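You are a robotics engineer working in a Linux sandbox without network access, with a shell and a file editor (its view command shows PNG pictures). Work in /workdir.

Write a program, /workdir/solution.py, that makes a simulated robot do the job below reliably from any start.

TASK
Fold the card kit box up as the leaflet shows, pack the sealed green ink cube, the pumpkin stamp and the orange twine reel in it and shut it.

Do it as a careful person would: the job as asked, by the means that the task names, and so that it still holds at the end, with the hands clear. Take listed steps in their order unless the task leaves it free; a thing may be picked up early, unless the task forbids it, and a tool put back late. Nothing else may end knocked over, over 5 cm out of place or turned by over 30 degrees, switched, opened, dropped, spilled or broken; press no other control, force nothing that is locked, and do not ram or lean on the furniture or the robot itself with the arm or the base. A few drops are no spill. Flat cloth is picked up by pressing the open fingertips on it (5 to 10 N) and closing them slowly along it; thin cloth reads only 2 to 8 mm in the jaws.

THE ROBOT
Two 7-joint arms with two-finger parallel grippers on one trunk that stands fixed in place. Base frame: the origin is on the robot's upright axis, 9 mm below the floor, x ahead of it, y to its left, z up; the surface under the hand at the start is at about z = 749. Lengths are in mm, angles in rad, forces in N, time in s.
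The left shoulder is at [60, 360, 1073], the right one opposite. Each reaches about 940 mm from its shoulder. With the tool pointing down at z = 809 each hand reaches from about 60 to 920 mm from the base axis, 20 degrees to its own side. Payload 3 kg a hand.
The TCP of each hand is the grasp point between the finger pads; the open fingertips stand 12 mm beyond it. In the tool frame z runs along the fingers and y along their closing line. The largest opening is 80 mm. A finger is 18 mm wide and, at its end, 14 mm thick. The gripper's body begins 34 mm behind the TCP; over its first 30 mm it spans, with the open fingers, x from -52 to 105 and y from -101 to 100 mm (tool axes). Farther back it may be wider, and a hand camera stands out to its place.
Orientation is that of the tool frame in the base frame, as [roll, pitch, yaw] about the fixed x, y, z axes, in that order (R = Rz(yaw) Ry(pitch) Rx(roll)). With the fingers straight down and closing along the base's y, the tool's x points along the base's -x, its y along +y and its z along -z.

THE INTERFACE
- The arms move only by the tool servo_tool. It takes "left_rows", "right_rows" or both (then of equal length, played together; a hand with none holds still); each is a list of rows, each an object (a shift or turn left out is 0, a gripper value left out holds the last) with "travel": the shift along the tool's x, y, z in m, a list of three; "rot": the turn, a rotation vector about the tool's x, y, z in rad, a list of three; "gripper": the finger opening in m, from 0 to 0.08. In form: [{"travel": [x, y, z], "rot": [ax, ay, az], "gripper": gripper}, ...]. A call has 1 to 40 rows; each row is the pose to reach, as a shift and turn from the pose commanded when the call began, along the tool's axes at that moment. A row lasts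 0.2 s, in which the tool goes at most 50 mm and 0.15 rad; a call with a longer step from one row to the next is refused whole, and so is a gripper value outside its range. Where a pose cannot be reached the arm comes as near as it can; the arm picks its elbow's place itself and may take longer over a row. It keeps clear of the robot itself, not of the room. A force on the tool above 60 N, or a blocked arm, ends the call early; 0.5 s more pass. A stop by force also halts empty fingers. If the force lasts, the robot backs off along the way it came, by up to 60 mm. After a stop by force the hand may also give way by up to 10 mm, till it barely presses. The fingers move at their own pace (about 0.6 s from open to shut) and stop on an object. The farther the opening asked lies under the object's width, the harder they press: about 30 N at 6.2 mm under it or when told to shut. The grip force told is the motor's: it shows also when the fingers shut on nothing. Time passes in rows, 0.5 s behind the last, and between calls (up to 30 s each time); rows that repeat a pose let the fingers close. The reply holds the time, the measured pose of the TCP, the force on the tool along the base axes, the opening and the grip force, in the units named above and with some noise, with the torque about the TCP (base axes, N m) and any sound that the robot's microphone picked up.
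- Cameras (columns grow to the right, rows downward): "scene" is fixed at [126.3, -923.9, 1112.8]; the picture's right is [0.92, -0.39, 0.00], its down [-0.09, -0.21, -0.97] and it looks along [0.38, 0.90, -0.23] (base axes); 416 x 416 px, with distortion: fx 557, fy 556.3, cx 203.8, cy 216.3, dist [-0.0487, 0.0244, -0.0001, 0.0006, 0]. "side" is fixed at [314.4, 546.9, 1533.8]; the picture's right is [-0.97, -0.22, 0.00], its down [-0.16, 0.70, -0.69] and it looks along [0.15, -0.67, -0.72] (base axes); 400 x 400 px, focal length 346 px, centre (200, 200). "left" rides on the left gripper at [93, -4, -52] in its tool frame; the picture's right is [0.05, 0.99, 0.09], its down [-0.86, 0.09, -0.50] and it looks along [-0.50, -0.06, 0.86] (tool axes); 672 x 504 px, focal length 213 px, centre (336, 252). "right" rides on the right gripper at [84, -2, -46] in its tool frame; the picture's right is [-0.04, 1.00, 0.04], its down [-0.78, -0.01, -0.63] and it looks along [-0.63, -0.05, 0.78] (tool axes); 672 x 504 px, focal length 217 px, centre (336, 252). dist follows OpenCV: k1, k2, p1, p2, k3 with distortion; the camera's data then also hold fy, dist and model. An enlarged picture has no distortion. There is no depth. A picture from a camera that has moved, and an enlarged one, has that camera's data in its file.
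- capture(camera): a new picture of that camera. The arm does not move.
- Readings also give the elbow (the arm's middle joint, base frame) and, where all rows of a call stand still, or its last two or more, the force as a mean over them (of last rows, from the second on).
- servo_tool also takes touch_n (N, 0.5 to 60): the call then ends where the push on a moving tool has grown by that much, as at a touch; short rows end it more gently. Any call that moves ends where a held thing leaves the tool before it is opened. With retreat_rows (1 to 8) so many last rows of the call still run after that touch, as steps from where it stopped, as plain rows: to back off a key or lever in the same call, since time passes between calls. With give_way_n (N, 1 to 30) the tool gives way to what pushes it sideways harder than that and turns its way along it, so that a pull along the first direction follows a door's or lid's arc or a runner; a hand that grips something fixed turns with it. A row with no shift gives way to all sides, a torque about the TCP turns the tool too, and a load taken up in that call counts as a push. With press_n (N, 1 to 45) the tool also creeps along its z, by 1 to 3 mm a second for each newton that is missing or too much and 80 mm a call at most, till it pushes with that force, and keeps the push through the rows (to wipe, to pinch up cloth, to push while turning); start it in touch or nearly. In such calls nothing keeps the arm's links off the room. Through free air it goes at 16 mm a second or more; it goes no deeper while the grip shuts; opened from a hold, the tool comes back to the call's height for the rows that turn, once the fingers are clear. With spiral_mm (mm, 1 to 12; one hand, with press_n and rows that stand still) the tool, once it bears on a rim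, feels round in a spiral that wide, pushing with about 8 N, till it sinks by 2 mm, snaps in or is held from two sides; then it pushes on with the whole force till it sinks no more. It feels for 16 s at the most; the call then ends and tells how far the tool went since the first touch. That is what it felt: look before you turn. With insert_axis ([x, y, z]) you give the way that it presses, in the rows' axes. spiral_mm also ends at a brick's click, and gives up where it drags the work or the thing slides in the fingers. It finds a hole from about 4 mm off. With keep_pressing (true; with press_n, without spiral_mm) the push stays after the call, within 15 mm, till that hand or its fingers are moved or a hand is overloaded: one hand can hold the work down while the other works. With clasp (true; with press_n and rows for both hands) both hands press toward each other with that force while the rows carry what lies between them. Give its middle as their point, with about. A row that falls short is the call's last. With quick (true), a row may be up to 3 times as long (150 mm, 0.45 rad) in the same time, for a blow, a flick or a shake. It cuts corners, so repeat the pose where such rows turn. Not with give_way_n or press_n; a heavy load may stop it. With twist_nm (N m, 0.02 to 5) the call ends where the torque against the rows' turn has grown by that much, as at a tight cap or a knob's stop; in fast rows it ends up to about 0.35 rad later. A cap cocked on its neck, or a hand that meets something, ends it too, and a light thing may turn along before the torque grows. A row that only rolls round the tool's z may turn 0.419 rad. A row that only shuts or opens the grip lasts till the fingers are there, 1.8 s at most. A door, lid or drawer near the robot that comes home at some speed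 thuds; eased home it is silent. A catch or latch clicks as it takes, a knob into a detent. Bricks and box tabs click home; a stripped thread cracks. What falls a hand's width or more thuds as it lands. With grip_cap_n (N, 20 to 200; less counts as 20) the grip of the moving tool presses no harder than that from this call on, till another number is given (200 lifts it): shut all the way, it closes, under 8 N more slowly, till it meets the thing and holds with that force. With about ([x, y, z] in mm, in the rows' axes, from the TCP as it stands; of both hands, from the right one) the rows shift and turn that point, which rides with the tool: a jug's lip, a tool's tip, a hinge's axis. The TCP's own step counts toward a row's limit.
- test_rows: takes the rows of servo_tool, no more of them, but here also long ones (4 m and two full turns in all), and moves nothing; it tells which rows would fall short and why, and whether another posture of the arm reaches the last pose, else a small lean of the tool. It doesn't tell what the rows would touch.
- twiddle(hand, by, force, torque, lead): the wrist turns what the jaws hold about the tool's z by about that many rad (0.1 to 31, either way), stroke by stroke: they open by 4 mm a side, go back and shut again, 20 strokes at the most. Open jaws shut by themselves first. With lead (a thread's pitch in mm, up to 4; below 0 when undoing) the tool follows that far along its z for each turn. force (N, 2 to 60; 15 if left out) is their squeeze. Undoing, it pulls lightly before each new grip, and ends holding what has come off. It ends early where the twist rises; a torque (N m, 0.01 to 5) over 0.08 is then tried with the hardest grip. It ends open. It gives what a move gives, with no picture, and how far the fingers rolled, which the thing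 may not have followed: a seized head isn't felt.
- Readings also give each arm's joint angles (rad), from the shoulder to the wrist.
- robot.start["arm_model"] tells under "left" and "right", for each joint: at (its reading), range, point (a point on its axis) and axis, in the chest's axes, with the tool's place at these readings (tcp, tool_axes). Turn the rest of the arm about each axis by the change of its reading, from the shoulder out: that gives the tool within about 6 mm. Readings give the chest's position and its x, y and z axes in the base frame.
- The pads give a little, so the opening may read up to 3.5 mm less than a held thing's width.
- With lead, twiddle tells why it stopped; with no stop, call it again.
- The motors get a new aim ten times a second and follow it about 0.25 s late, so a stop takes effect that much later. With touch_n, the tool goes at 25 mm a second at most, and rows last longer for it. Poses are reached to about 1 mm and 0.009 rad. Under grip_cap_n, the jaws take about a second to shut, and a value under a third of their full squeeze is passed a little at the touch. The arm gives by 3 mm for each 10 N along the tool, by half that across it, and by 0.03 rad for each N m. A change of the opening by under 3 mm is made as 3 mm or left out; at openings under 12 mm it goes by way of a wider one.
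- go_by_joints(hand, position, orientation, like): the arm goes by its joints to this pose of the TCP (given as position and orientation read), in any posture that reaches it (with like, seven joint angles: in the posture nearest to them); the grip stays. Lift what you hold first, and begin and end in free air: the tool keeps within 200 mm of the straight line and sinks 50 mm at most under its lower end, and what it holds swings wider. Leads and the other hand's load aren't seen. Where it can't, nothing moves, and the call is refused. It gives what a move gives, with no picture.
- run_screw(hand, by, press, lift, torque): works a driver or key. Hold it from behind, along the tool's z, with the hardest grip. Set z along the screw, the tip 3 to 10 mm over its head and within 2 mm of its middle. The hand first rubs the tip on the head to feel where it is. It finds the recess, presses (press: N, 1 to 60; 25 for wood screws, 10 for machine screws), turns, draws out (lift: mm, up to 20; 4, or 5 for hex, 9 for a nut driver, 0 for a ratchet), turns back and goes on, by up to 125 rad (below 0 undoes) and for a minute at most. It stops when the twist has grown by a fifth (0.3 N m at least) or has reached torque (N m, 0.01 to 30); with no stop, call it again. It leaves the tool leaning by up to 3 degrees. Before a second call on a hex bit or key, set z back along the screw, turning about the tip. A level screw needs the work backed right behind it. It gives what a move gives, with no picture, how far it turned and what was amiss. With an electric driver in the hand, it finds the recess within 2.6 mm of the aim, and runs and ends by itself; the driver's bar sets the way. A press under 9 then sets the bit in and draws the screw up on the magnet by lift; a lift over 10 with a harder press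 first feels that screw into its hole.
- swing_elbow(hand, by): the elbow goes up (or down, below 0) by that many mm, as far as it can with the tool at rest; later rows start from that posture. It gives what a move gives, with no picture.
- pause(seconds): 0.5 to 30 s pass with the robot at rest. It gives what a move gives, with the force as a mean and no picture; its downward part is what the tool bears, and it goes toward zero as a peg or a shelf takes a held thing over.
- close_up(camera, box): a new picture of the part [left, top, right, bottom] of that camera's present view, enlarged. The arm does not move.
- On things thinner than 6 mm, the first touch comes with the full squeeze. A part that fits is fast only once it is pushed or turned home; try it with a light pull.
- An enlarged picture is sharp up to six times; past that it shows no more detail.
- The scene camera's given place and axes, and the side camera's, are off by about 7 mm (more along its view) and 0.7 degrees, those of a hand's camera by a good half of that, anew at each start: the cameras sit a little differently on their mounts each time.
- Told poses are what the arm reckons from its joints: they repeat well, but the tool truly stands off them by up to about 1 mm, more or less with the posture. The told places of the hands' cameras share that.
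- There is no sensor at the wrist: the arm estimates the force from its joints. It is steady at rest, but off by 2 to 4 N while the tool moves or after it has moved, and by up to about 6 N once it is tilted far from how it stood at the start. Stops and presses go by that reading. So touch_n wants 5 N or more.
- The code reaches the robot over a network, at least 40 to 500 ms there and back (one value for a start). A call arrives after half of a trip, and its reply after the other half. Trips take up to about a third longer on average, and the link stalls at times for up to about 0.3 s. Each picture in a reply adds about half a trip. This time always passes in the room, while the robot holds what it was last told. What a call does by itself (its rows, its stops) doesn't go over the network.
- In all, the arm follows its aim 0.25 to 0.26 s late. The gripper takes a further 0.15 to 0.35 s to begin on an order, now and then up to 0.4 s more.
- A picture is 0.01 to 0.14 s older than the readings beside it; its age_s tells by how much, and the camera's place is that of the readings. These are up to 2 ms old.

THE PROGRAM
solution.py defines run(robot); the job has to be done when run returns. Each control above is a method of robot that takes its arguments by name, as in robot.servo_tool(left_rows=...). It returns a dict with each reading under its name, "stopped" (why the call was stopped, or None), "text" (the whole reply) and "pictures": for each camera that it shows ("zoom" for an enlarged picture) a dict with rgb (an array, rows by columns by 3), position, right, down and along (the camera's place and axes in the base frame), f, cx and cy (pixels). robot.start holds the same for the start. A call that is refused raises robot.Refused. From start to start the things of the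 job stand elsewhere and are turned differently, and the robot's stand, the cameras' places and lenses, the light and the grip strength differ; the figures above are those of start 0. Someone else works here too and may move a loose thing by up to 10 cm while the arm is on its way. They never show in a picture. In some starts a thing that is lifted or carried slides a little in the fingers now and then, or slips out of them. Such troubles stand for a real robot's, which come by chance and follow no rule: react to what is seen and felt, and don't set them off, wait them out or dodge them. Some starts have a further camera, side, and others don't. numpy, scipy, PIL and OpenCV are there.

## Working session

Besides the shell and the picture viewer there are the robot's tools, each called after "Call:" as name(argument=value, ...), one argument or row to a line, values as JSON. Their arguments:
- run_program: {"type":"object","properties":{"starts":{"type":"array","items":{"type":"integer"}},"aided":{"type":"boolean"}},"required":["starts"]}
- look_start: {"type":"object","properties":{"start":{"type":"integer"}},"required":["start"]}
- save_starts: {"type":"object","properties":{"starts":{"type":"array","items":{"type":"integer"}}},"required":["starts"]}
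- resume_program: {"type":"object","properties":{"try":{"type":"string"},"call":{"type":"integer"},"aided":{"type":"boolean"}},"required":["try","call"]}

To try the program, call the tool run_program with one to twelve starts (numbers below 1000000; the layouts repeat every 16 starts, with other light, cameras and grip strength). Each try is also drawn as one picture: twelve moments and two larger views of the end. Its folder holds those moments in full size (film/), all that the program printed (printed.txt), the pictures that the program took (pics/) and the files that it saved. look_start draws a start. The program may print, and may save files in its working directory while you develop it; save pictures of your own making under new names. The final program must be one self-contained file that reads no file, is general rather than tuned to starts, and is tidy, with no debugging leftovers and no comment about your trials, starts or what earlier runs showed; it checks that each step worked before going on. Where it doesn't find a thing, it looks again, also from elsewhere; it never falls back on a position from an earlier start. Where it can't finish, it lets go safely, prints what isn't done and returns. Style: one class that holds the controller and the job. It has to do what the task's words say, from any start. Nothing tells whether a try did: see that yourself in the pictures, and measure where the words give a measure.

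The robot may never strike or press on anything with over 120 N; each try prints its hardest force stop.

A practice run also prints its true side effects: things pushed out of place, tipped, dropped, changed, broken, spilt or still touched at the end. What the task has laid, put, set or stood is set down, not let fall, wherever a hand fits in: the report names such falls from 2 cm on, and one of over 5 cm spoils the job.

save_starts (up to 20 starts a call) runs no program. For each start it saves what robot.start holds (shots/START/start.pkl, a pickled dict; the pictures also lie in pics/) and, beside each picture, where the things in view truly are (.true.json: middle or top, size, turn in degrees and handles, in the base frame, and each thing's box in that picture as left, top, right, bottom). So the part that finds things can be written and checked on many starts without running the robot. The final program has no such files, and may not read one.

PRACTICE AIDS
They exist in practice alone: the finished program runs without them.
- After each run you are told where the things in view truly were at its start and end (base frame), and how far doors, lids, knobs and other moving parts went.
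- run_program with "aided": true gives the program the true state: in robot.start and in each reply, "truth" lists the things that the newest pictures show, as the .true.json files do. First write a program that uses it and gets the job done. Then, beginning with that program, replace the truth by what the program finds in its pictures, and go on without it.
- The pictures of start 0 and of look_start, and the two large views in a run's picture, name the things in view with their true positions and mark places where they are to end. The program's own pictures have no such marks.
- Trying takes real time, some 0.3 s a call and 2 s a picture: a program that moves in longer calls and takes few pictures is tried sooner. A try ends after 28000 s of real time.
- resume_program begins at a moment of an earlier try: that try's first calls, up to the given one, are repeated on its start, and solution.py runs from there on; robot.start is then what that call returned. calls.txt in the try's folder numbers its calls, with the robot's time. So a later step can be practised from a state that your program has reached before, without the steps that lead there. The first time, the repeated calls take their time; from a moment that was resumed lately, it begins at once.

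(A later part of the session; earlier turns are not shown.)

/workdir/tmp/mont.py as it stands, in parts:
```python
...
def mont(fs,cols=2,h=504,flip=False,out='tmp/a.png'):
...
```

```bash
cd /workdir && cat src/6shut.py src/8main.py
```

```text
    # ------------------------------------------------------------------ shutting

    def lid_opening(self):
        return 180 - self.folds['back wall'] - self.folds['lid']

    def lower_lid(self):
        """Push the lid over with the left palm, squeeze both wings in and lower them in the box."""
        def far(u, opening, lean=0, back=0):
            axes, tilt = ry(lean) @ facing(127), rx(17 - opening)
            tcp = vec(u - (axes @ (8.75, -14, 12))[0], 35, 0)
            tcp[2] = (34 + ((72 if lean else 22, 0, 0) - tcp) @ axes[:, 2]) / axes[2, 2]
            ridge = vec(0, 66 + back - 123.5 * cos(opening), 43.8 + 123.5 * sin(opening))
            return ridge + tilt @ tcp, tilt @ axes, 0

        def near(u, opening, lean=0):
            return at((-u, 66 - 98 * cos(opening) - 35 * sin(opening),
                       42.5 + 98 * sin(opening) - 35 * cos(opening)),
                      rx(7 - opening / 2) @ facing(180, 180, lean), 20, x=-8.75, y=-24)

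        wide, aside = 53, at((-150, -140, 85), facing(215), 20)
        self.carry_box()
        self.hold_wall(25, lean=26)
        self.go(LEFT, (vec(60, 245, 120), facing(127), 0), (vec(116, 235, 90), facing(127), 0))
        self.go(LEFT, (vec(118, 112, 90), facing(127), 0), speed=100)
        self.go(LEFT, far(101, wide), speed=60)
        self.release(RIGHT, self.shifted(RIGHT, -20, -40, 28, 20), aside)
        try:
            self.folds.update({'back wall': 90, 'lid': 35})
            self.locate()
            self.move([far(101, wide)], [near(150, wide), near(104, wide)])
            self.move([far(85, wide)], [near(85, wide)], speed=30)
            for u in (69, 67, 65):
                self.move([far(u, wide, 21)], [near(u + 1, wide, 8)], speed=20)
                if (self.force(LEFT) - self.force(RIGHT))[0] > 16:
                    break
            for opening in (40, 33, 26):
                self.move([far(u, opening, 21)], [near(u + 1, opening, 8)], speed=25)
                if (self.force(LEFT) + self.force(RIGHT))[2] > 16:
                    self.move([far(u, wide, 21)], [near(u + 1, wide, 8)], speed=40)
                    raise RuntimeError('a wing came down on a wall')
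        except RuntimeError:
            self.folds.update({'back wall': 47, 'lid': 25})
            self.move([far(104, wide)], [self.shifted(RIGHT, -40)], speed=40)
            self.go(RIGHT, self.shifted(RIGHT, -30), aside)
            self.go(LEFT, far(104, wide, back=60), (vec(100, 140, 160), facing(127), 0),
                    (vec(80, 240, 160), facing(127), 0), speed=100)
            raise
        self.move([far(97, 26)], [near(100, 26, 8)], speed=30)
        self.go(LEFT, far(97, 23), speed=20)
        self.move([self.shifted(LEFT, 5, 0, 30), self.shifted(LEFT, 0, 100, 40)],
                  [self.shifted(RIGHT, -10, -30, 10), at((-110, -130, 95), facing(225))])
        self.folds.update({'back wall': 88, 'far wing': 88, 'near wing': 88})
        self.stand_by({'lid': 68, 'far wing': 88, 'near wing': 88})
        if self.lid_opening() > 48:
            raise RuntimeError('the lid sprang open again')

    def tuck_flap(self):
        """Square the box between the hands, guide the flap behind the wall and press the lid."""
        def back(v, z):
            return at((0, v, z), outward(LEFT, 12), 80, x=-8.75)

        def front(v, z):
            return at((0, v, z), outward(RIGHT, 12), 70, x=-8.75)

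        self.move([back(110, 80), back(80, 15)], [front(-95, 70), front(-82, 28)])
        self.move([back(74, 15)], [front(-64, 28)], speed=40)
        self.move([back(72, 15)], [front(-60, 28)], speed=20)
        self.origin += rz(self.yaw) @ (0, 6, 0)
        self.go(RIGHT, front(-72, 28), front(-72, 53), front(-54, 53), speed=60)
        self.go(RIGHT, front(-54, 41), speed=40)
        self.go(LEFT, back(75, 20), back(75, 70), self.on_lid(90, 60, 58, 25))
        for lid in (70, 76, 82):
            self.go(LEFT, self.on_lid(90, lid, 58, 25), speed=20)
            if self.force(LEFT)[2] > 22:
                raise RuntimeError('the flap came down on the front wall')
        self.release(RIGHT, self.shifted(RIGHT, 0, -40, 22))
        self.go(LEFT, self.on_lid(90, 94, 58, 25), speed=20, rest=5)
        self.release(LEFT)
        self.folds['back wall'] = 90
        self.stand_by({'lid': 90, 'far wing': 88, 'near wing': 88, 'flap': 90})

    def shut(self):
        """Bring the wings in, ease the lid nearly down, tuck the flap and check the result."""
        if self.lid_opening() > 48 or min(self.folds['far wing'], self.folds['near wing']) < 70:
            self.lower_lid()
        for lid in (68, 72):
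            if self.lid_opening() > 30:
                self.go(LEFT, self.on_lid(90, 25, 58, 25), self.on_lid(90, 38, 58, 25))
                self.go(LEFT, self.on_lid(90, 55, 58, 25), self.on_lid(90, lid, 58, 25), speed=20,
                        rest=10)
                self.go(LEFT, self.on_lid(90, 50, 58, 25), speed=8)
                self.stand_by({'lid': 66})
        self.tuck_flap()
        for name in ('far wing', 'near wing', 'flap'):
            self.require(name, 70)
        if self.lid_opening() > 4:
            raise RuntimeError('the lid does not lie flush')

    # ------------------------------------------------------------------ the job

    def let_go(self):
        """Set down what is held, open the fingers and lift both hands."""
        for hand in (RIGHT, LEFT):
            self.aim[hand] = self.measured(hand)
            if self.state[f'{hand}_gripper_force'] > 10 and self.gap(hand) < 60:
                if self.gap(hand) > 19:
                    self.go(hand, self.shifted(hand, dz=10 - self.pose(hand)[0][2]), touch_n=7)
                self.go(hand, self.shifted(hand, gap=self.gap(hand) + 18), rest=3)
            self.release(hand)
        lifts = {hand: np.maximum(vec(55, 110) - self.pose(hand)[0][2], 1) for hand in END}
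        self.move(**{hand: [self.uncramped(hand, self.shifted(hand, dz=dz)) for dz in lifts[hand]]
                     for hand in END}, speed=80)

    def attempt(self, panels, step, *arguments):
        """Do a step; after a setback let go, measure the panels it works on and try again."""
        for setbacks in range(8):
            try:
                if setbacks:
                    self.let_go()
                    if step != self.lay_out:
                        self.stand_by({name: angle for name, angle in self.folds.items()
                                       if name.endswith(panels) and name not in self.locked})
                step(*arguments)
                return True
            except (RuntimeError, self.robot.Refused) as setback:
                print(f'{step.__name__}: {setback}')
        return False

    def steps(self):
        """The leaflet's steps: their names, the panels they bend, and the calls that do them."""
        return [('laying the blank out', (), self.lay_out),
                ('folding the near side up', 'near side', self.fold_side, -1),
                ('folding the far side up', 'far side', self.fold_side, 1),
                ('folding the back ears in', 'back ear', self.fold_ears, LEFT),
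                ('folding the front ears in', 'front ear', self.fold_ears, RIGHT),
                ('locking the front wall', ('front wall', 'wall top', 'inner wall', 'side'),
                 self.fold_front),
                ('squaring the back ears', 'back ear', self.tuck_back_ears),
                ('folding the back wall', ('back wall', 'flap'), self.crease_back_wall),
                ('folding the wings and the flap', 'wing', self.fold_lid_rims),
                ('raising the lid', 'back wall', self.raise_lid),
                *((f'packing the {name}', (), self.pack, name) for name in PLACES),
                ('shutting the box', ('back wall', 'lid', 'wing'), self.shut)]

    def run(self):
        steps = self.steps()
        while steps and self.attempt(*steps[0][1:]):
            del steps[0]
        if not steps:
            print('The box is folded, packed and shut.')
            return
        try:
            self.let_go()
        except (RuntimeError, self.robot.Refused) as setback:
            print(f'let_go: {setback}')
        print('Not done: ' + ', '.join(step[0] for step in steps) + '.')


def run(robot):
    KitBoxJob(robot).run()
```

View /workdir/runs/090_start143/film.png

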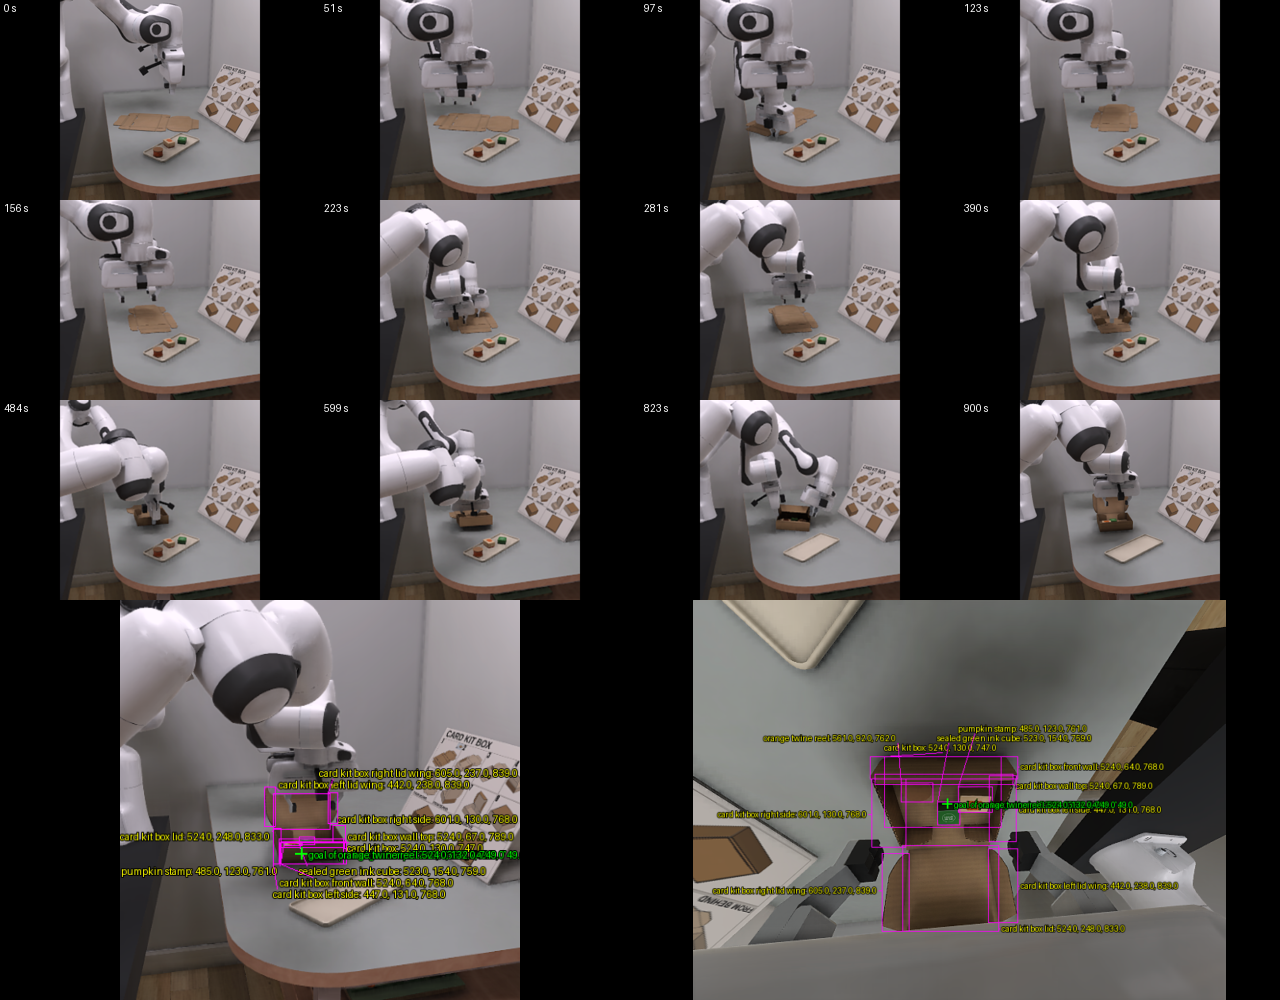

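```bash
cd /workdir && cat src/2vision.py
```

```text
    # ------------------------------------------------------------------ seeing

    def snap(self, hand):
        """A hand camera's view as two colour maps: 'warm' (table 0, card 1) and 'green'."""
        picture = self.robot.capture(camera=hand)['pictures'][hand]
        view = {key: picture[key] for key in ('position', 'f', 'cx', 'cy')}
        view.update(hand=hand, axes=np.c_[picture['right'], picture['down'], picture['along']])
        rgb = cv2.GaussianBlur(picture['rgb'].astype(np.float32), (0, 0), 0.8)
        if hand not in self.white:
            self.white[hand] = self.table_colour(view, rgb)
            self.blind[hand] = cv2.erode(cv2.blur(rgb.max(2), (15, 15)), np.ones((21, 21))) < 4
        red, green, blue = np.log(rgb / self.white[hand] + 4).transpose(2, 0, 1)
        hands = [self.project(view, part) for owner in END for part in self.hand_parts(owner, hand)]
        hidden = cv2.dilate(self.silhouette(hands, red.shape) | self.blind[hand], np.ones((13, 13)))
        shade = cv2.GaussianBlur(np.log(rgb.mean(2) + 8), (0, 0), 0.9)
        maps = dict(warm=2 * (red - blue), green=3 * (green - red),
                    rough=np.hypot(*np.gradient(shade)))
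        view.update({key: np.where(hidden, np.nan, image).astype(np.float32)
                     for key, image in maps.items()})
        return view

    def table_colour(self, view, rgb):
        """The bare table's colour, the least warm of the common ones before the robot."""
        x, y = GRID.transpose(2, 0, 1)
        seen = self.from_above(view, rgb)[(abs(x - 580) < 160) & (abs(y - 120) < 400)]
        seen = seen[np.isfinite(seen).all(1)]
        warmth = np.log((seen[:, 0] + 1) / (seen[:, 2] + 1))
        colour = seen[abs(warmth - np.percentile(warmth, 25)) < 0.05].mean(0)
        return colour / colour.mean()

    def hand_parts(self, hand, seen_by):
        """Convex blocks round the parts of a hand that may hide something."""
        half = self.state[f'{hand}_finger_gap'] / 2
        parts = [prism(rectangle(-22, 22, -102, 102), -100, -34, 8)]
        for k in SIDE:
            tip = prism(rectangle(-9, 9, k * half, k * (half + 15)), -5, 12)
            parts.append(np.vstack([tip, prism(rectangle(-11, 11, k * half, k * (half + 27)),
                                               -34, -22)]))
        if hand != seen_by:
            parts += [prism(rectangle(-52, 50, -50, 50), -300, -55, 4),
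                      prism(rectangle(-33, 33, -102, 102), -100, -50, 4),
                      prism(rectangle(20, 110, -28, 28), -85, -30, 4)]
        position, axes = self.measured(hand)
        return [part @ axes.T + position for part in parts]

    def project(self, view, points, mount=None):
        """Pixels of base-frame points, allowing for the camera's true seat; NaN behind it."""
        mount = self.mount[view['hand']] if mount is None else mount
        local = (points - view['position']) @ view['axes'] - mount[:3]
        local = local - np.cross(np.radians(mount[3:]), local)
        depth = np.where(local[..., 2:] > 10, local[..., 2:], np.nan)
        return local[..., :2] / depth * view['f'] + (view['cx'], view['cy'])

    @staticmethod
    def sample(image, pixels):
        return cv2.remap(image, np.nan_to_num(pixels, nan=-9).astype(np.float32), None,
                         cv2.INTER_LINEAR, borderValue=(np.nan,) * 3)

    def from_above(self, view, image, height=0):
        """An image laid out on GRID, at a height over the table."""
        level = np.full(GRID.shape[:2], self.origin[2] + height)
        return self.sample(image, self.project(view, np.dstack([GRID, level])))

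    def plan_view(self, views, key, height=0):
        """The mean of the views' maps from above; NaN where none of them sees."""
        maps = np.array([self.from_above(view, view[key], height) for view in views])
        count = np.isfinite(maps).sum(0)
        return np.nansum(maps, 0) / np.where(count, count, np.nan)

    @staticmethod
    def hull(pixels):
        """Indices of the projected points that make up their convex outline."""
        ahead = np.flatnonzero(np.isfinite(pixels[:, 0]))
        if len(ahead) < 3:
            return ahead[:0]
        return ahead[cv2.convexHull(pixels[ahead].astype(np.float32), returnPoints=False).ravel()]

    def silhouette(self, solids, size):
        mask = np.zeros(size, np.uint8)
        for pixels in solids:
            corners = pixels[self.hull(pixels)]
            if len(corners):
                cv2.fillConvexPoly(mask, np.round(corners * 8).astype(np.int32), 1, shift=3)
        return mask

    def match(self, solids, likeness, allowed=True):
        """Search the whole table for a flat shape; gives its (x, y, yaw) and a score up to 1."""
        likeness = np.nan_to_num(likeness).astype(np.float32)
        reach = int(np.abs(np.vstack(solids)).max() * 1.15 / CELL) + 6
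        padded = np.pad(likeness, reach)
        found = []
        for yaw in range(-180, 180, 4):
            inside = self.silhouette([(s @ rz(yaw).T)[:, 1::-1] / CELL + reach for s in solids],
                                     (2 * reach + 1,) * 2)
            ring = cv2.dilate(inside, np.ones((11, 11))) - inside
            stencil = (inside / inside.sum() - ring / ring.sum()).astype(np.float32)
            scores = cv2.matchTemplate(padded, stencil, cv2.TM_CCORR) * allowed
            _, score, _, (j, i) = cv2.minMaxLoc(scores)
            found.append((score, (*GRID[i, j], yaw)))
        score, pose = max(found)
        return vec(*pose), score

    def find_edges(self, image, solids, reach):
        """Look across a silhouette's rim for the step from bright to dark in the image.

        Gives the mixes of the solids' points that lie on the rim, the normals there, the
        distances to the step in pixels, and how much of the rim was in view.
        """
        points = np.vstack(solids)
        starts = np.cumsum([0] + [len(pixels) for pixels in solids])
        hulls = [self.hull(pixels) + start for pixels, start in zip(solids, starts)]
        a, b = np.concatenate(hulls), np.concatenate([np.roll(hull, -1) for hull in hulls])
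        length = np.linalg.norm(points[b] - points[a], axis=1)
        run = np.arange(2, length.sum(), 4)
        edge = np.searchsorted(np.cumsum(length), run)
        a, b, share = a[edge], b[edge], ((np.cumsum(length)[edge] - run) / length[edge])[:, None]
        spots = share * points[a] + (1 - share) * points[b]
        normals = (points[b] - points[a])[:, ::-1] * (1, -1) / length[edge, None]
        keep = (abs(spots / image.shape[::-1] - 0.5) < 0.5).all(1)
        if not keep.any():
            return None
        mask = self.silhouette(solids, image.shape).astype(np.float32)
        beyond = spots[keep, None] + normals[keep, None] * vec(1.6, 3, 5)[:, None]
        keep[keep] = self.sample(mask, beyond).max(1) < 0.4
        if not keep.any():
            return None
        offsets = np.arange(-reach - 2, reach + 2.01, 0.25)
        across = self.sample(image, spots[keep, None] + normals[keep, None] * offsets[:, None])
        visible = np.isfinite(across[:, abs(offsets) <= 3]).all(1)
        step, offsets = np.nan_to_num(across[:, :-16] - across[:, 16:]), offsets[8:-8]
        peak = np.argmax(step * (1 - 0.3 * abs(offsets) / reach), 1)
        height = step[np.arange(len(peak)), peak]
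        weight = np.maximum(step - 0.6 * height[:, None], 1e-9)
        weight *= abs(offsets - offsets[peak, None]) < 3
        good = visible & (height > 0.3) & (abs(offsets[peak]) < reach - 0.5)
        keep[keep] = good
        distance = (weight @ offsets / weight.sum(1))[good]
        return (a[keep], b[keep], share[keep]), normals[keep], distance, visible.sum()

    def fit(self, draw, start, spread, views, images, reaches=(16, 12, 8, 5, 4, 4)):
        """Tune the values for which draw(values, view) matches the outlines in the images.

        Gives the values and the share of the visible outline that lies on a true edge.
        """
        values, spread = vec(*start), vec(*spread)
        quality = 0
        for reach in reaches:
            rows, misses, rim = [np.zeros((0, len(values)))], [np.zeros(0)], 0
            for view, image in zip(views, images):
                solids = draw(values, view)
                edges = self.find_edges(image, solids, reach)
                if edges is None:
                    continue
                (a, b, share), normals, distance, visible = edges
                moves = np.array([np.vstack(draw(values + nudge, view)) - np.vstack(solids)
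                                  for nudge in 0.01 * np.eye(len(values))]) / 0.01
                rows.append(((share * moves[:, a] + (1 - share) * moves[:, b]) * normals).sum(2).T)
                misses.append(distance)
                rim += visible
            rows, misses = np.nan_to_num(np.vstack(rows)), np.concatenate(misses)
            change = np.zeros(len(values))
            for scale in (reach, reach / 2, reach / 4):
                weighted = rows.T * 0.3 / (1 + ((misses - rows @ change) / scale) ** 2)
                change = np.linalg.solve(weighted @ rows + np.diag(spread ** -2),
                                         weighted @ misses + (start - values) / spread ** 2)
            values = values + change
            quality = (abs(misses - rows @ change) < 2.5).sum() / max(rim, 20)
        return values, quality

    def box_solids(self, pose=None, folds=None):
        """The panels' points in the base frame, for a pose (x, y, yaw) and fold angles."""
        x, y, yaw = (*self.origin[:2], self.yaw) if pose is None else pose
        folds = {**self.folds, **(folds or {})}
        frames = {None: (rz(yaw), vec(x, y, self.origin[2]))}
        solids = []
        for name, (parent, hinge, (u, v), points) in PANELS.items():
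            axes, shift = frames[parent]
            turned = axes @ (rx(u * folds[name]) if u else ry(v * folds[name]))
            frames[name] = turned, shift + (axes - turned) @ vec(*hinge, CARD / 2)
            solids.append(points @ turned.T + frames[name][1])
        return solids

    def calibrate(self, views):
        """Find the flat blank and, from views all round it, how the cameras truly sit."""
        def draw(values, view):
            mount = values[3:9] if view['hand'] == LEFT else values[9:]
            return [self.project(view, solid, mount) for solid in self.box_solids(values[:3])]

        start = np.r_[self.origin[:2], self.yaw, self.mount[LEFT], self.mount[RIGHT]]
        values, quality = self.fit(draw, start, [20, 20, 5] + [3, 3, 3, 0.4, 0.4, 0.4] * 2, views,
                                   [np.clip(view['warm'], 0, 1) for view in views])
        if quality > 0.7:
            self.origin[:2], self.yaw = values[:2], values[2]
            self.mount = {LEFT: values[3:9], RIGHT: values[9:]}
        return quality

    def overlap(self, views, pose=None, folds=None):
        """How many more card pixels than others the box would cover in the views."""
        solids = self.box_solids(pose, folds)
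        total = 0
        for view in views:
            warm = view['warm'][::2, ::2]
            mask = self.silhouette([self.project(view, solid) / 2 for solid in solids], warm.shape)
            total += np.nansum(np.clip(warm[mask > 0], 0.3, 0.9) - 0.6) / 0.3
        return total

    def locate(self, expected=None, hands=(LEFT, RIGHT)):
        """Look where the box is, and measure the folds for which an expected angle is given."""
        def draw(values, view):
            solids = self.box_solids(values[:3], dict(zip(loose, values[3:])))
            return [self.project(view, solid) for solid in solids]

        def refine(pose, folds):
            values, quality = self.fit(draw, np.r_[pose, [folds[name] for name in loose]],
                                       [15, 15, 5] + [4] * len(loose), views,
                                       [np.clip(view['warm'], 0, 1) for view in views])
            return values[:3], dict(zip(loose, values[3:])), quality

        expected = expected or {}
        self.folds.update(expected)
        loose = [name for name in PANELS
                 if name in expected or self.folds[name] and name not in self.locked]
        views = [self.snap(hand) for hand in hands]
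        for strides in ((), (48, 48, 24, 24, 24, 12, 12, 12, 6, 6)):
            pose = vec(*self.origin[:2], self.yaw)
            for stride in strides:
                steps = (np.argwhere(np.ones((3, 3, 3))) - 1) * stride * (1, 1, 0.3)
                pose = max(pose + steps, key=lambda near: self.overlap(views, near))
            pose, folds, quality = refine(pose, self.folds)
            for name in expected:
                other = max(({**folds, name: angle} for angle in range(0, 111, 10)),
                            key=lambda option: self.overlap(views, pose, option))
                if self.overlap(views, pose, other) > self.overlap(views, pose, folds) + 60:
                    pose, folds, quality = refine(pose, other)
            if quality > 0.65:
                self.origin[:2], self.yaw = pose[:2], wrap(pose[2])
                self.folds.update(folds)
                return
        raise RuntimeError('the box does not look as it should')

    def search_blank(self, views):
        """Look for the flat blank all over the table."""
        likeness = np.clip(1.5 - 2.5 * abs(self.plan_view(views, 'warm') - 1), 0, 1)
        pose, score = self.match([panel[3] for panel in PANELS.values()], likeness)
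        if score > 0.6:
            self.origin[:2], self.yaw = pose[:2], pose[2]
        return score > 0.6

    def search_tray(self, views):
        """Look for the cream tray round the greenest spot, which is the ink cube."""
        green = cv2.blur(np.nan_to_num(self.plan_view(views, 'green', 20)), (7, 7))
        cube = GRID[np.unravel_index(green.argmax(), green.shape)]
        likeness = np.clip(1.6 - 5 * abs(self.plan_view(views, 'warm', 6) - 0.45), 0, 1)
        pose, score = self.match([TRAY], likeness, np.linalg.norm(GRID - cube, axis=2) < 130)
        if score > 0.35:
            self.tray = pose
        return score > 0.35

    def map_table(self, views):
        """Distance maps to the tray, to tall things (leaflet, wall) and to the table's rim."""
        def cover(solids, margin):
            cells = [(solid[:, :2] - GRID[0, 0])[:, ::-1] / CELL for solid in solids]
            return distance(self.silhouette(cells, GRID.shape[:2]) > 0) <= margin

        def distance(taken):
            return cv2.distanceTransform((~taken).astype(np.uint8), cv2.DIST_L2, 5) * CELL

        tray = [TRAY @ rz(self.tray[2]).T + self.tray]
        rough = np.fmax.reduce([self.from_above(view, view['rough']) for view in views]) > 0.024
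        rough &= ~cover(self.box_solids(), 16) & ~cover(tray, 40)
        _, labels, stats, _ = cv2.connectedComponentsWithStats(rough.astype(np.uint8))
        rough &= stats[labels, cv2.CC_STAT_AREA] > 15
        near = GRID[..., 0] < 460
        beyond = np.logical_or.accumulate((rough & near)[::-1])[::-1].astype(np.uint8)
        beyond = cv2.morphologyEx(beyond, cv2.MORPH_CLOSE, np.ones((1, 75))) > 0
        taken = {'tray': cover(tray, 0), 'tall': rough & ~near, 'rim': beyond}
        taken['things'] = taken['tray'] | taken['tall']
        self.clearance = {kind: distance(area) - distance(~area) for kind, area in taken.items()}

    def room(self, kind, spots):
        """Clearance at spots on the table that are given as complex numbers x + iy."""
        cells = np.round((np.stack([spots.real, spots.imag], -1) - GRID[0, 0]) / CELL).astype(int)
        cells = np.clip(cells, 0, np.subtract(GRID.shape[:2], 1))
        return self.clearance[kind][cells[..., 0], cells[..., 1]]
```

```bash
cd /workdir/tmp && cat mont.py && python3 -c "
from mont import mont
import cv2
d='/workdir/runs/090_start143/pics/'
n=['527_left','528_right','538_left','539_right','552_left','553_right','565_left','566_right','574_left','575_right','580_left','581_right']
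mont([cv2.imread(d+k+'.png') for k in n],4,330,out='/workdir/tmp/a.png')
"
```

```text
import sys,cv2,numpy as np
def mont(fs,cols=2,h=504,flip=False,out='tmp/a.png'):
    ims=[]
    for f in fs:
        a=cv2.imread(f) if isinstance(f,str) else f
        a=cv2.resize(a,(int(a.shape[1]*h/a.shape[0]),h),interpolation=cv2.INTER_AREA if a.shape[0]>h else cv2.INTER_CUBIC)
        if flip:a=a[::-1,::-1].copy()
        if isinstance(f,str): cv2.putText(a,f.split('/')[-1][:-4],(3,14),0,0.5,(0,255,255),1)
        ims.append(a)
    w=max(a.shape[1] for a in ims)
    ims=[np.pad(a,((0,0),(0,w-a.shape[1]),(0,0))) for a in ims]
    while len(ims)%cols: ims.append(ims[0]*0)
    cv2.imwrite(out,np.vstack([np.hstack(ims[i:i+cols]) for i in range(0,len(ims),cols)]))
if __name__=='__main__':
    mont(sys.argv[4:],int(sys.argv[1]),int(sys.argv[2]),int(sys.argv[3]))
```

View /workdir/tmp/a.png

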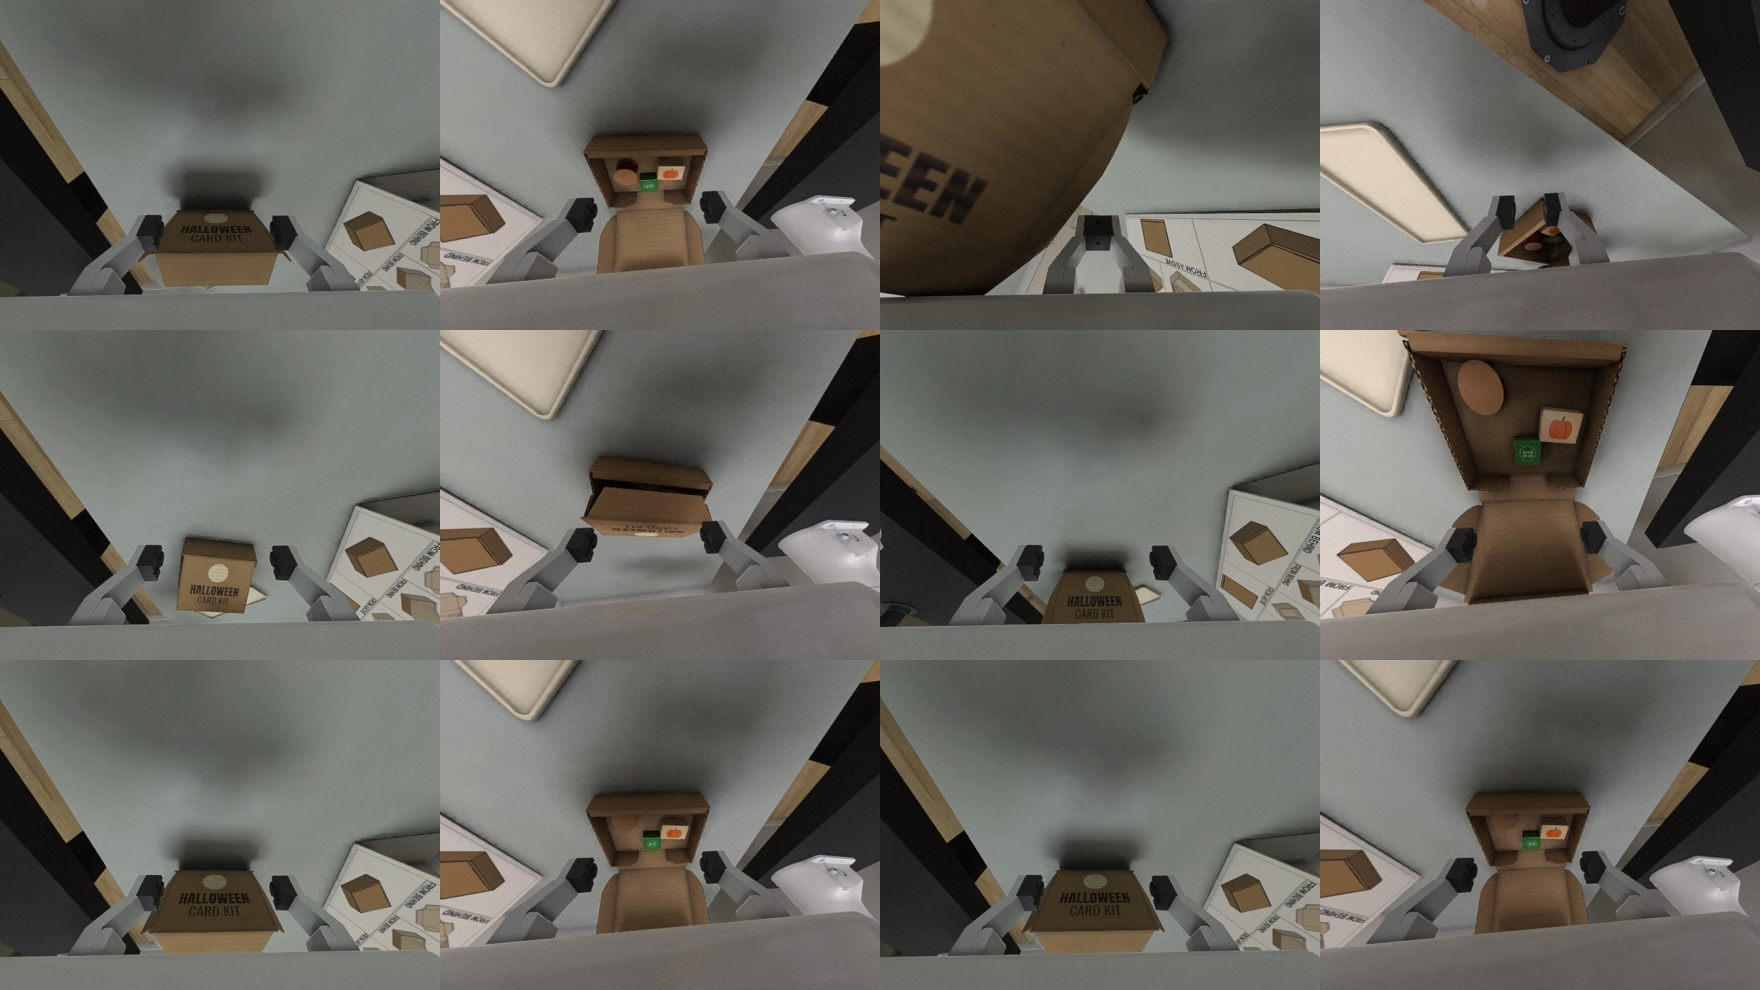

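```bash
cd /workdir && cat src/0head.py src/1motion.py
```

```text
"""Fold the card kit box as its leaflet shows, pack the three goods in it and shut it.

Lengths are in mm, angles in degrees, forces in N.  Waypoints are (TCP, tool axes, finger gap)
in the box's frame: its origin lies on the table under the middle of the box's floor, v points
to the lid, u to the side that is far from the robot once the blank lies at its work place.
The right hand then works at the front of the box and the left hand at its back.
"""
import re

import cv2
import numpy as np
from scipy.ndimage import gaussian_filter
from scipy.spatial.transform import Rotation

LEFT, RIGHT = 'left', 'right'
END = {LEFT: 1, RIGHT: -1}
SIDE = {1: 'far', -1: 'near'}
CARD = 3.0


def vec(*values):
    return np.array(values, float)


def cos(angle):
    return np.cos(np.radians(angle))


def sin(angle):
    return np.sin(np.radians(angle))


def wrap(angle, period=360):
    return (angle + period / 2) % period - period / 2


def rx(a):
    return np.array([[1, 0, 0], [0, cos(a), -sin(a)], [0, sin(a), cos(a)]])


def ry(a):
    return np.array([[cos(a), 0, sin(a)], [0, 1, 0], [-sin(a), 0, cos(a)]])


def rz(a):
    return np.array([[cos(a), -sin(a), 0], [sin(a), cos(a), 0], [0, 0, 1]])


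def facing(azimuth, lean_to=0, lean=0):
    """Tool axes, fingers down, camera toward azimuth, the wrist leaning toward lean_to."""
    return rz(lean_to) @ ry(lean) @ rz(azimuth - lean_to) @ np.diag([1.0, -1.0, -1.0])


def outward(hand, lean):
    """Tool axes with the camera and the wrist's lean toward the hand's own end of the box."""
    return facing(90 * END[hand], 90 * END[hand], lean)


def at(point, axes, gap=None, x=0, y=0, z=12):
    """The waypoint that brings the tool's point (x, y, z), by default the tips, to a point."""
    return vec(*point) - axes @ vec(x, y, z), axes, gap


def rectangle(u0, u1, v0, v1):
    return [(u0, v0), (u1, v0), (u1, v1), (u0, v1)]


def mirrored(half):
    return half + [(-u, v) for u, v in reversed(half)]


def prism(outline, low, high, cuts=1):
    """Points round the foot and the top of an upright prism, each edge cut into pieces."""
    corners = np.array(outline, float)
    ring = np.linspace(corners, np.roll(corners, -1, 0), cuts, endpoint=False).reshape(-1, 2)
    return np.vstack([np.c_[ring, np.full(len(ring), z)] for z in (low, high)])


def pattern():
    """The blank's panels: the parent, a point on the crease, its direction, the rim's points."""
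    panels = {
        'floor': (None, (0, 0), (1, 0), rectangle(-76.5, 76.5, -66.5, 66)),
        'front wall': ('floor', (0, -66.5), (-1, 0), rectangle(-78.5, 78.5, -108.5, -66.5)),
        'wall top': ('front wall', (0, -107.5), (-1, 0), rectangle(-74.5, 74.5, -114.5, -107.5)),
        'inner wall': ('wall top', (0, -114.5), (-1, 0), mirrored([(74, -114.5), (71, -154.5)])),
        'back wall': ('floor', (0, 66), (1, 0), rectangle(-77, 77, 66, 108.5)),
        'lid': ('back wall', (0, 107), (1, 0), rectangle(-73.5, 73.5, 107, 231)),
        'flap': ('lid', (0, 230.5), (1, 0), mirrored([(67.5, 230.5), (55.5, 263.5)])),
    }
    for k, name in SIDE.items():
        halves = {
            'side': ('floor', (76.5, 0), (0, -k), rectangle(76.5, 118, -64, 64)),
            'front ear': (f'{name} side', (0, -63.5), (-1, 0),
                          [(80, -63.5), (116, -63.5), (116, -96), (106, -117), (80, -117)]),
            'back ear': (f'{name} side', (0, 63.5), (1, 0),
                         [(80, 63.5), (116, 63.5), (116, 91), (106, 112), (80, 112)]),
            'tab': ('inner wall', (0, -154.5), (-1, 0), rectangle(26, 58, -157.5, -154)),
            'wing': ('lid', (73.5, 0), (0, -k), [(73.5, 114.5), (82, 118), (93, 129.5),
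                                                 (105.3, 150.5), (105.3, 212), (73.5, 224)]),
        }
        for part, (parent, (u, v), axis, outline) in halves.items():
            panels[f'{name} {part}'] = (parent, (k * u, v), axis, [(k * a, b) for a, b in outline])
    return {name: (*panel[:3], prism(panel[3], 0, CARD, 4)) for name, panel in panels.items()}


PANELS = pattern()
TRAY = prism(rectangle(-57, 57, -121, 121), 0, 0)
CELL = 4
GRID = np.dstack(np.meshgrid(np.arange(100, 1150, CELL), np.arange(-650, 900, CELL),
                             indexing='ij')).astype(float)

# Two-finger pushes on the flat blank's rim: u, v, direction, finger gap, and the lever of the
# push about the blank's centroid, which decides how sharply the blank turns as it slides.
CENTROID, GYRATION = 47j, 138
PUSHES = {(k * u, v, 90 + k * (direction - 90), gap, k * lever) for k in SIDE
          for u, v, direction, gap, lever in (
              (117, 35, 181, 80, 0), (117, -42, 179, 80, -112), (118, 0, 180, 80, -68),
              (105.3, 181, 180, 30, 134), (0, -157.5, 90, 80, 0), (0, -157.5, 90, 80, 37),
              (0, 263.5, 270, 76, 0), (0, 263.5, 270, 76, 35), (95, -117, 90, 0, 93))}

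# The lengths that a push may have, the grid of poses on which pushes are planned, and the
# effort at which a pose counts as a dead end.
STROKES = np.round(np.cumsum(np.r_[0, np.linspace(4, 15, 23)]))
SPOTS, YAWS = np.broadcast_arrays(
    np.add.outer(np.arange(330, 781, 10), 1j * np.arange(-200, 521, 10))[..., None],
    np.radians(np.arange(0, 360, 4)))
HOPELESS = 120.0

# The goods' shapes, their usual length, width and height on each face that they can lie on,
# and their places in the box: u, v and the hand's azimuths.
CUBE, STAMP, REEL = 'ink cube', 'stamp', 'twine reel'
BLOCK = prism(rectangle(-1, 1, -1, 1), -1, 1, 4) / 2
DRUM = prism([(cos(a), sin(a)) for a in range(0, 360, 20)], -1, 1) / 2
FACES = {CUBE: ((33, 33, 22), (33, 22, 33)), STAMP: ((44, 32, 24), (44, 24, 32), (32, 24, 44)),
         REEL: ((38, 38, 26), (38, 26, 38))}
PLACES = {CUBE: (0, 30, (270,)), STAMP: (-39, -7, (180, 360)), REEL: (41, -4, (180, 360))}


class KitBoxJob:
    """The controller for both arms and the job that it does."""

    def __init__(self, robot):
        self.robot = robot
        self.state = robot.start
        self.arm_model = robot.start['arm_model']
        self.aim = {hand: self.measured(hand) for hand in END}
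        self.origin = vec(0, 0, 740)
        self.yaw = 0.0
        self.folds = dict.fromkeys(PANELS, 0.0)
        self.locked = {}
        self.tried = set()
        self.packed = {}
        self.clicks = 0
        self.white = {}
        self.blind = {}
        self.mount = {hand: np.zeros(6) for hand in END}
        self.tray = None
        self.clearance = {}

    # ------------------------------------------------------------------ moving

    def measured(self, hand):
        axes = Rotation.from_euler('xyz', self.state[f'{hand}_orientation']).as_matrix()
        return vec(*self.state[f'{hand}_position']), axes

    def pose(self, hand, measured=False):
        """A hand's commanded or measured pose in the box's frame."""
        position, axes = self.measured(hand) if measured else self.aim[hand]
        return rz(-self.yaw) @ (position - self.origin), rz(-self.yaw) @ axes

    def in_base(self, waypoint):
        return self.origin + rz(self.yaw) @ waypoint[0], rz(self.yaw) @ waypoint[1]

    def over(self, x, y, height, azimuth, gap=None):
        """The waypoint with the fingertips straight over a base-frame spot on the table."""
        spot = rz(-self.yaw) @ vec(x - self.origin[0], y - self.origin[1], height)
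        return at(spot, facing(azimuth - self.yaw), gap)

    def shifted(self, hand, du=0, dv=0, dz=0, gap=None):
        position, axes = self.pose(hand)
        return position + (du, dv, dz), axes, gap

    def force(self, hand):
        return rz(-self.yaw) @ self.state[f'{hand}_wrist_force']

    def gap(self, hand):
        return self.state[f'{hand}_finger_gap']

    def forearm_roll(self, hand):
        return self.state[f'{hand}_joint angles'][4]

    def interpolate(self, waypoints, speed):
        """Cut the ways into steps of one row each; the hands reach their waypoints together."""
        paths = {hand: [self.shifted(hand)] for hand in waypoints}
        for i in range(max(map(len, waypoints.values()))):
            legs = []
            for hand, points in waypoints.items():
                position, axes, gap = points[min(i, len(points) - 1)]
                begin, turned, _ = paths[hand][-1]
                turn = Rotation.from_matrix(turned.T @ axes).as_rotvec()
                legs.append((hand, begin, turned, position - begin, turn, gap))
            count = 1 + int(max(max(np.linalg.norm(leg[3]) / (speed * 0.2),
                                    np.linalg.norm(leg[4]) / 0.14) for leg in legs))
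            for hand, begin, turned, shift, turn, gap in legs:
                for share in np.arange(1, count + 1) / count:
                    axes = turned @ Rotation.from_rotvec(turn * share).as_matrix()
                    paths[hand].append((begin + shift * share, axes, gap))
        return {hand: path[1:] for hand, path in paths.items()}

    def play(self, paths, options):
        """Send one call's rows; gives why the hands did not get to their end, or None."""
        rows = {f'{hand}_rows': [] for hand in paths}
        for hand, path in paths.items():
            begin, turned = self.pose(hand)
            for position, axes, gap in path:
                rows[f'{hand}_rows'].append({
                    'travel': list(turned.T @ (position - begin) / 1000),
                    'rot': list(Rotation.from_matrix(turned.T @ axes).as_rotvec()),
                    **({} if gap is None else {'gripper': gap / 1000})})
        self.state = self.robot.servo_tool(**rows, **options)
        self.aim.update({hand: self.in_base(path[-1]) for hand, path in paths.items()})
        self.clicks += self.state['text'].partition('heard:')[2].split('\n')[0].count('click')
        if 'out of reach' in self.state['text']:
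            return 'a pose was out of reach'
        return self.state['stopped']

    def move(self, left=(), right=(), speed=200, rest=0, **options):
        """Lead the hands through their waypoints.  Tells whether a touch ended the move.

        Card that springs out of the fingers stops the robot too; then both hands carry on.
        """
        waypoints = {hand: points for hand, points in ((LEFT, left), (RIGHT, right)) if points}
        paths = {hand: path + path[-1:] * rest
                 for hand, path in self.interpolate(waypoints, speed).items()}
        while any(paths.values()):
            stop = self.play({hand: path[:40] for hand, path in paths.items()}, options)
            if not stop:
                paths = {hand: path[40:] for hand, path in paths.items()}
                continue
            holders = {hand: [self.shifted(hand)] for hand in END if hand not in paths}
            self.aim = {hand: self.measured(hand) for hand in END}
            if 'as much as was asked' in self.state['text']:
                return True
            if 'held thing left' not in stop:
                raise RuntimeError(stop)
            if holders:
                self.move(**holders, speed=20)
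            row = max(int(re.search(r'\d+', stop + ' 1')[0]), 1)
            paths = self.interpolate({hand: path[row - 1:] or path[-1:]
                                      for hand, path in paths.items()}, speed)
        return False

    def go(self, hand, *waypoints, **options):
        return self.move(**{hand: waypoints}, **options)

    def kinematics(self, hand, joints):
        """The TCP, the tool's axes and the Jacobian for seven joint angles."""
        model = self.arm_model[hand]
        turn, shift, lines = np.eye(3), vec(*self.state['chest position']), []
        for axis, point, angle in zip(np.array(model['axis']), np.array(model['point']),
                                      joints - model['at']):
            lines.append((turn @ axis, turn @ point + shift))
            step = Rotation.from_rotvec(axis * angle).as_matrix()
            turn, shift = turn @ step, shift + turn @ (point - step @ point)
        tcp = turn @ model['tcp'] + shift
        jacobian = np.array([np.r_[np.cross(a, tcp - p) / 300, a] for a, p in lines]).T
        return tcp, turn @ np.transpose(model['tool_axes']), jacobian

    def posture_for(self, hand, position, axes, roll):
        """Joint angles that reach a pose with the forearm rolled so far, or None."""
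        low, high = np.transpose(self.arm_model[hand]['range'])
        for wrist in (-0.8, -2.6, 1.0):
            joints = vec(0, 0.8, 0.6, 2, roll, 0.6, wrist)
            for _ in range(60):
                tcp, turned, jacobian = self.kinematics(hand, joints)
                miss = np.r_[(position - tcp) / 300,
                             Rotation.from_matrix(axes @ turned.T).as_rotvec()]
                if np.linalg.norm(miss) < 1e-3:
                    return joints
                jacobian[:, 4] = 0
                step = jacobian.T @ np.linalg.solve(jacobian @ jacobian.T + 1e-4 * np.eye(6), miss)
                joints = np.clip(joints + step * min(1, 0.4 / abs(step).max()), low, high)
        return None

    def travel(self, hand, waypoint, roll=-0.9):
        """Go through free air by the joints, ending with the forearm rolled so far (rad).

        More roll puts the elbow out and the wrist clear of the other arm; less of it keeps the
        elbow off the room's wall.
        """
        position, axes = self.in_base(waypoint)
        posture = {}
        for share in (1, 0.7, 0.4):
            joints = self.posture_for(hand, position, axes, roll * share)
            if joints is not None:
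                posture['like'] = list(joints)
                break
        self.state = self.robot.go_by_joints(
            hand=hand, position=list(position),
            orientation=list(Rotation.from_matrix(axes).as_euler('xyz')), **posture)
        self.aim[hand] = position, axes
        if self.state['stopped']:
            self.aim = {hand: self.measured(hand) for hand in END}
            raise RuntimeError(self.state['stopped'])

    def inward(self, hand):
        """The level direction from a hand to its shoulder."""
        way = rz(-self.yaw) @ (self.arm_model[hand]['point'][0] - self.aim[hand][0]) * (1, 1, 0)
        return way / np.linalg.norm(way)

    def uncramped(self, hand, waypoint):
        """A raised waypoint, moved outward if it lies nearer the shoulder than the arm folds."""
        way = (self.in_base(waypoint)[0] - self.arm_model[hand]['point'][0]) * (1, 1, 0)
        shift = rz(-self.yaw) @ way * max(305 / np.linalg.norm(way) - 1, 0)
        return (waypoint[0] + shift, *waypoint[1:])

    def press(self, hand, waypoint, newtons):
        """Press straight down with a force, at the waypoint where the fingertips just touch.

        The arm gives both upward and away from its shoulder, which the aim makes up for.
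        """
        position, axes, gap = waypoint
        self.go(hand, (position + (0, 0, 8), axes, gap))
        wanted, inward = self.force(hand) + (0, 0, newtons), self.inward(hand)
        self.go(hand, waypoint, (position + newtons * (0.1 * inward - (0, 0, 0.4)), axes, gap),
                speed=20)
        excess = self.force(hand) - wanted
        if np.linalg.norm(excess) > 4:
            mend = excess * (0.2, 0.2, 0.45) - 0.1 * inward * excess[2]
            self.go(hand, self.shifted(hand, *np.clip(mend, -8, 8)), speed=10)

    def release(self, hand, *onward):
        """Take a hand's push off without dragging what it holds, lift it and go on."""
        position, axes = self.pose(hand, measured=True)[0], self.pose(hand)[1]
        self.go(hand, (position, axes, None), (position + (0, 0, 8), axes, None), speed=60)
        if onward:
            self.go(hand, *onward)

    def feel(self, hand, waypoint, speed=8, **options):
        """Ease the fingers down a little past a waypoint; gives how far over it they rest."""
        self.go(hand, (waypoint[0] - (0, 0, 2), *waypoint[1:]), speed=speed, **options)
        return self.pose(hand, measured=True)[0][2] - waypoint[0][2]

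    def stand_by(self, expected=None, behind=(0, 235)):
        """Lift the hands to their look-outs before and behind the box, and look at it."""
        lookouts = {LEFT: at((*behind, 150), outward(LEFT, 0), 80),
                    RIGHT: at((0, -75, 120), outward(RIGHT, 5), 80)}
        self.move(**{hand: [point] for hand, point in lookouts.items()}, speed=240)
        for hand, point in lookouts.items():
            self.aim[hand] = self.measured(hand)
            if not -1.3 < self.forearm_roll(hand) < -0.6:
                try:
                    self.travel(hand, point)
                except self.robot.Refused:
                    self.travel(hand, self.over(480, 300 * END[hand], 340, 180), roll=0)
                    self.travel(hand, point)
        self.locate(expected)

    def require(self, name, low, high=180):
        if not low <= self.folds[name] <= high:
            raise RuntimeError(f'the {name} stands at {self.folds[name]:.0f} degrees')
```

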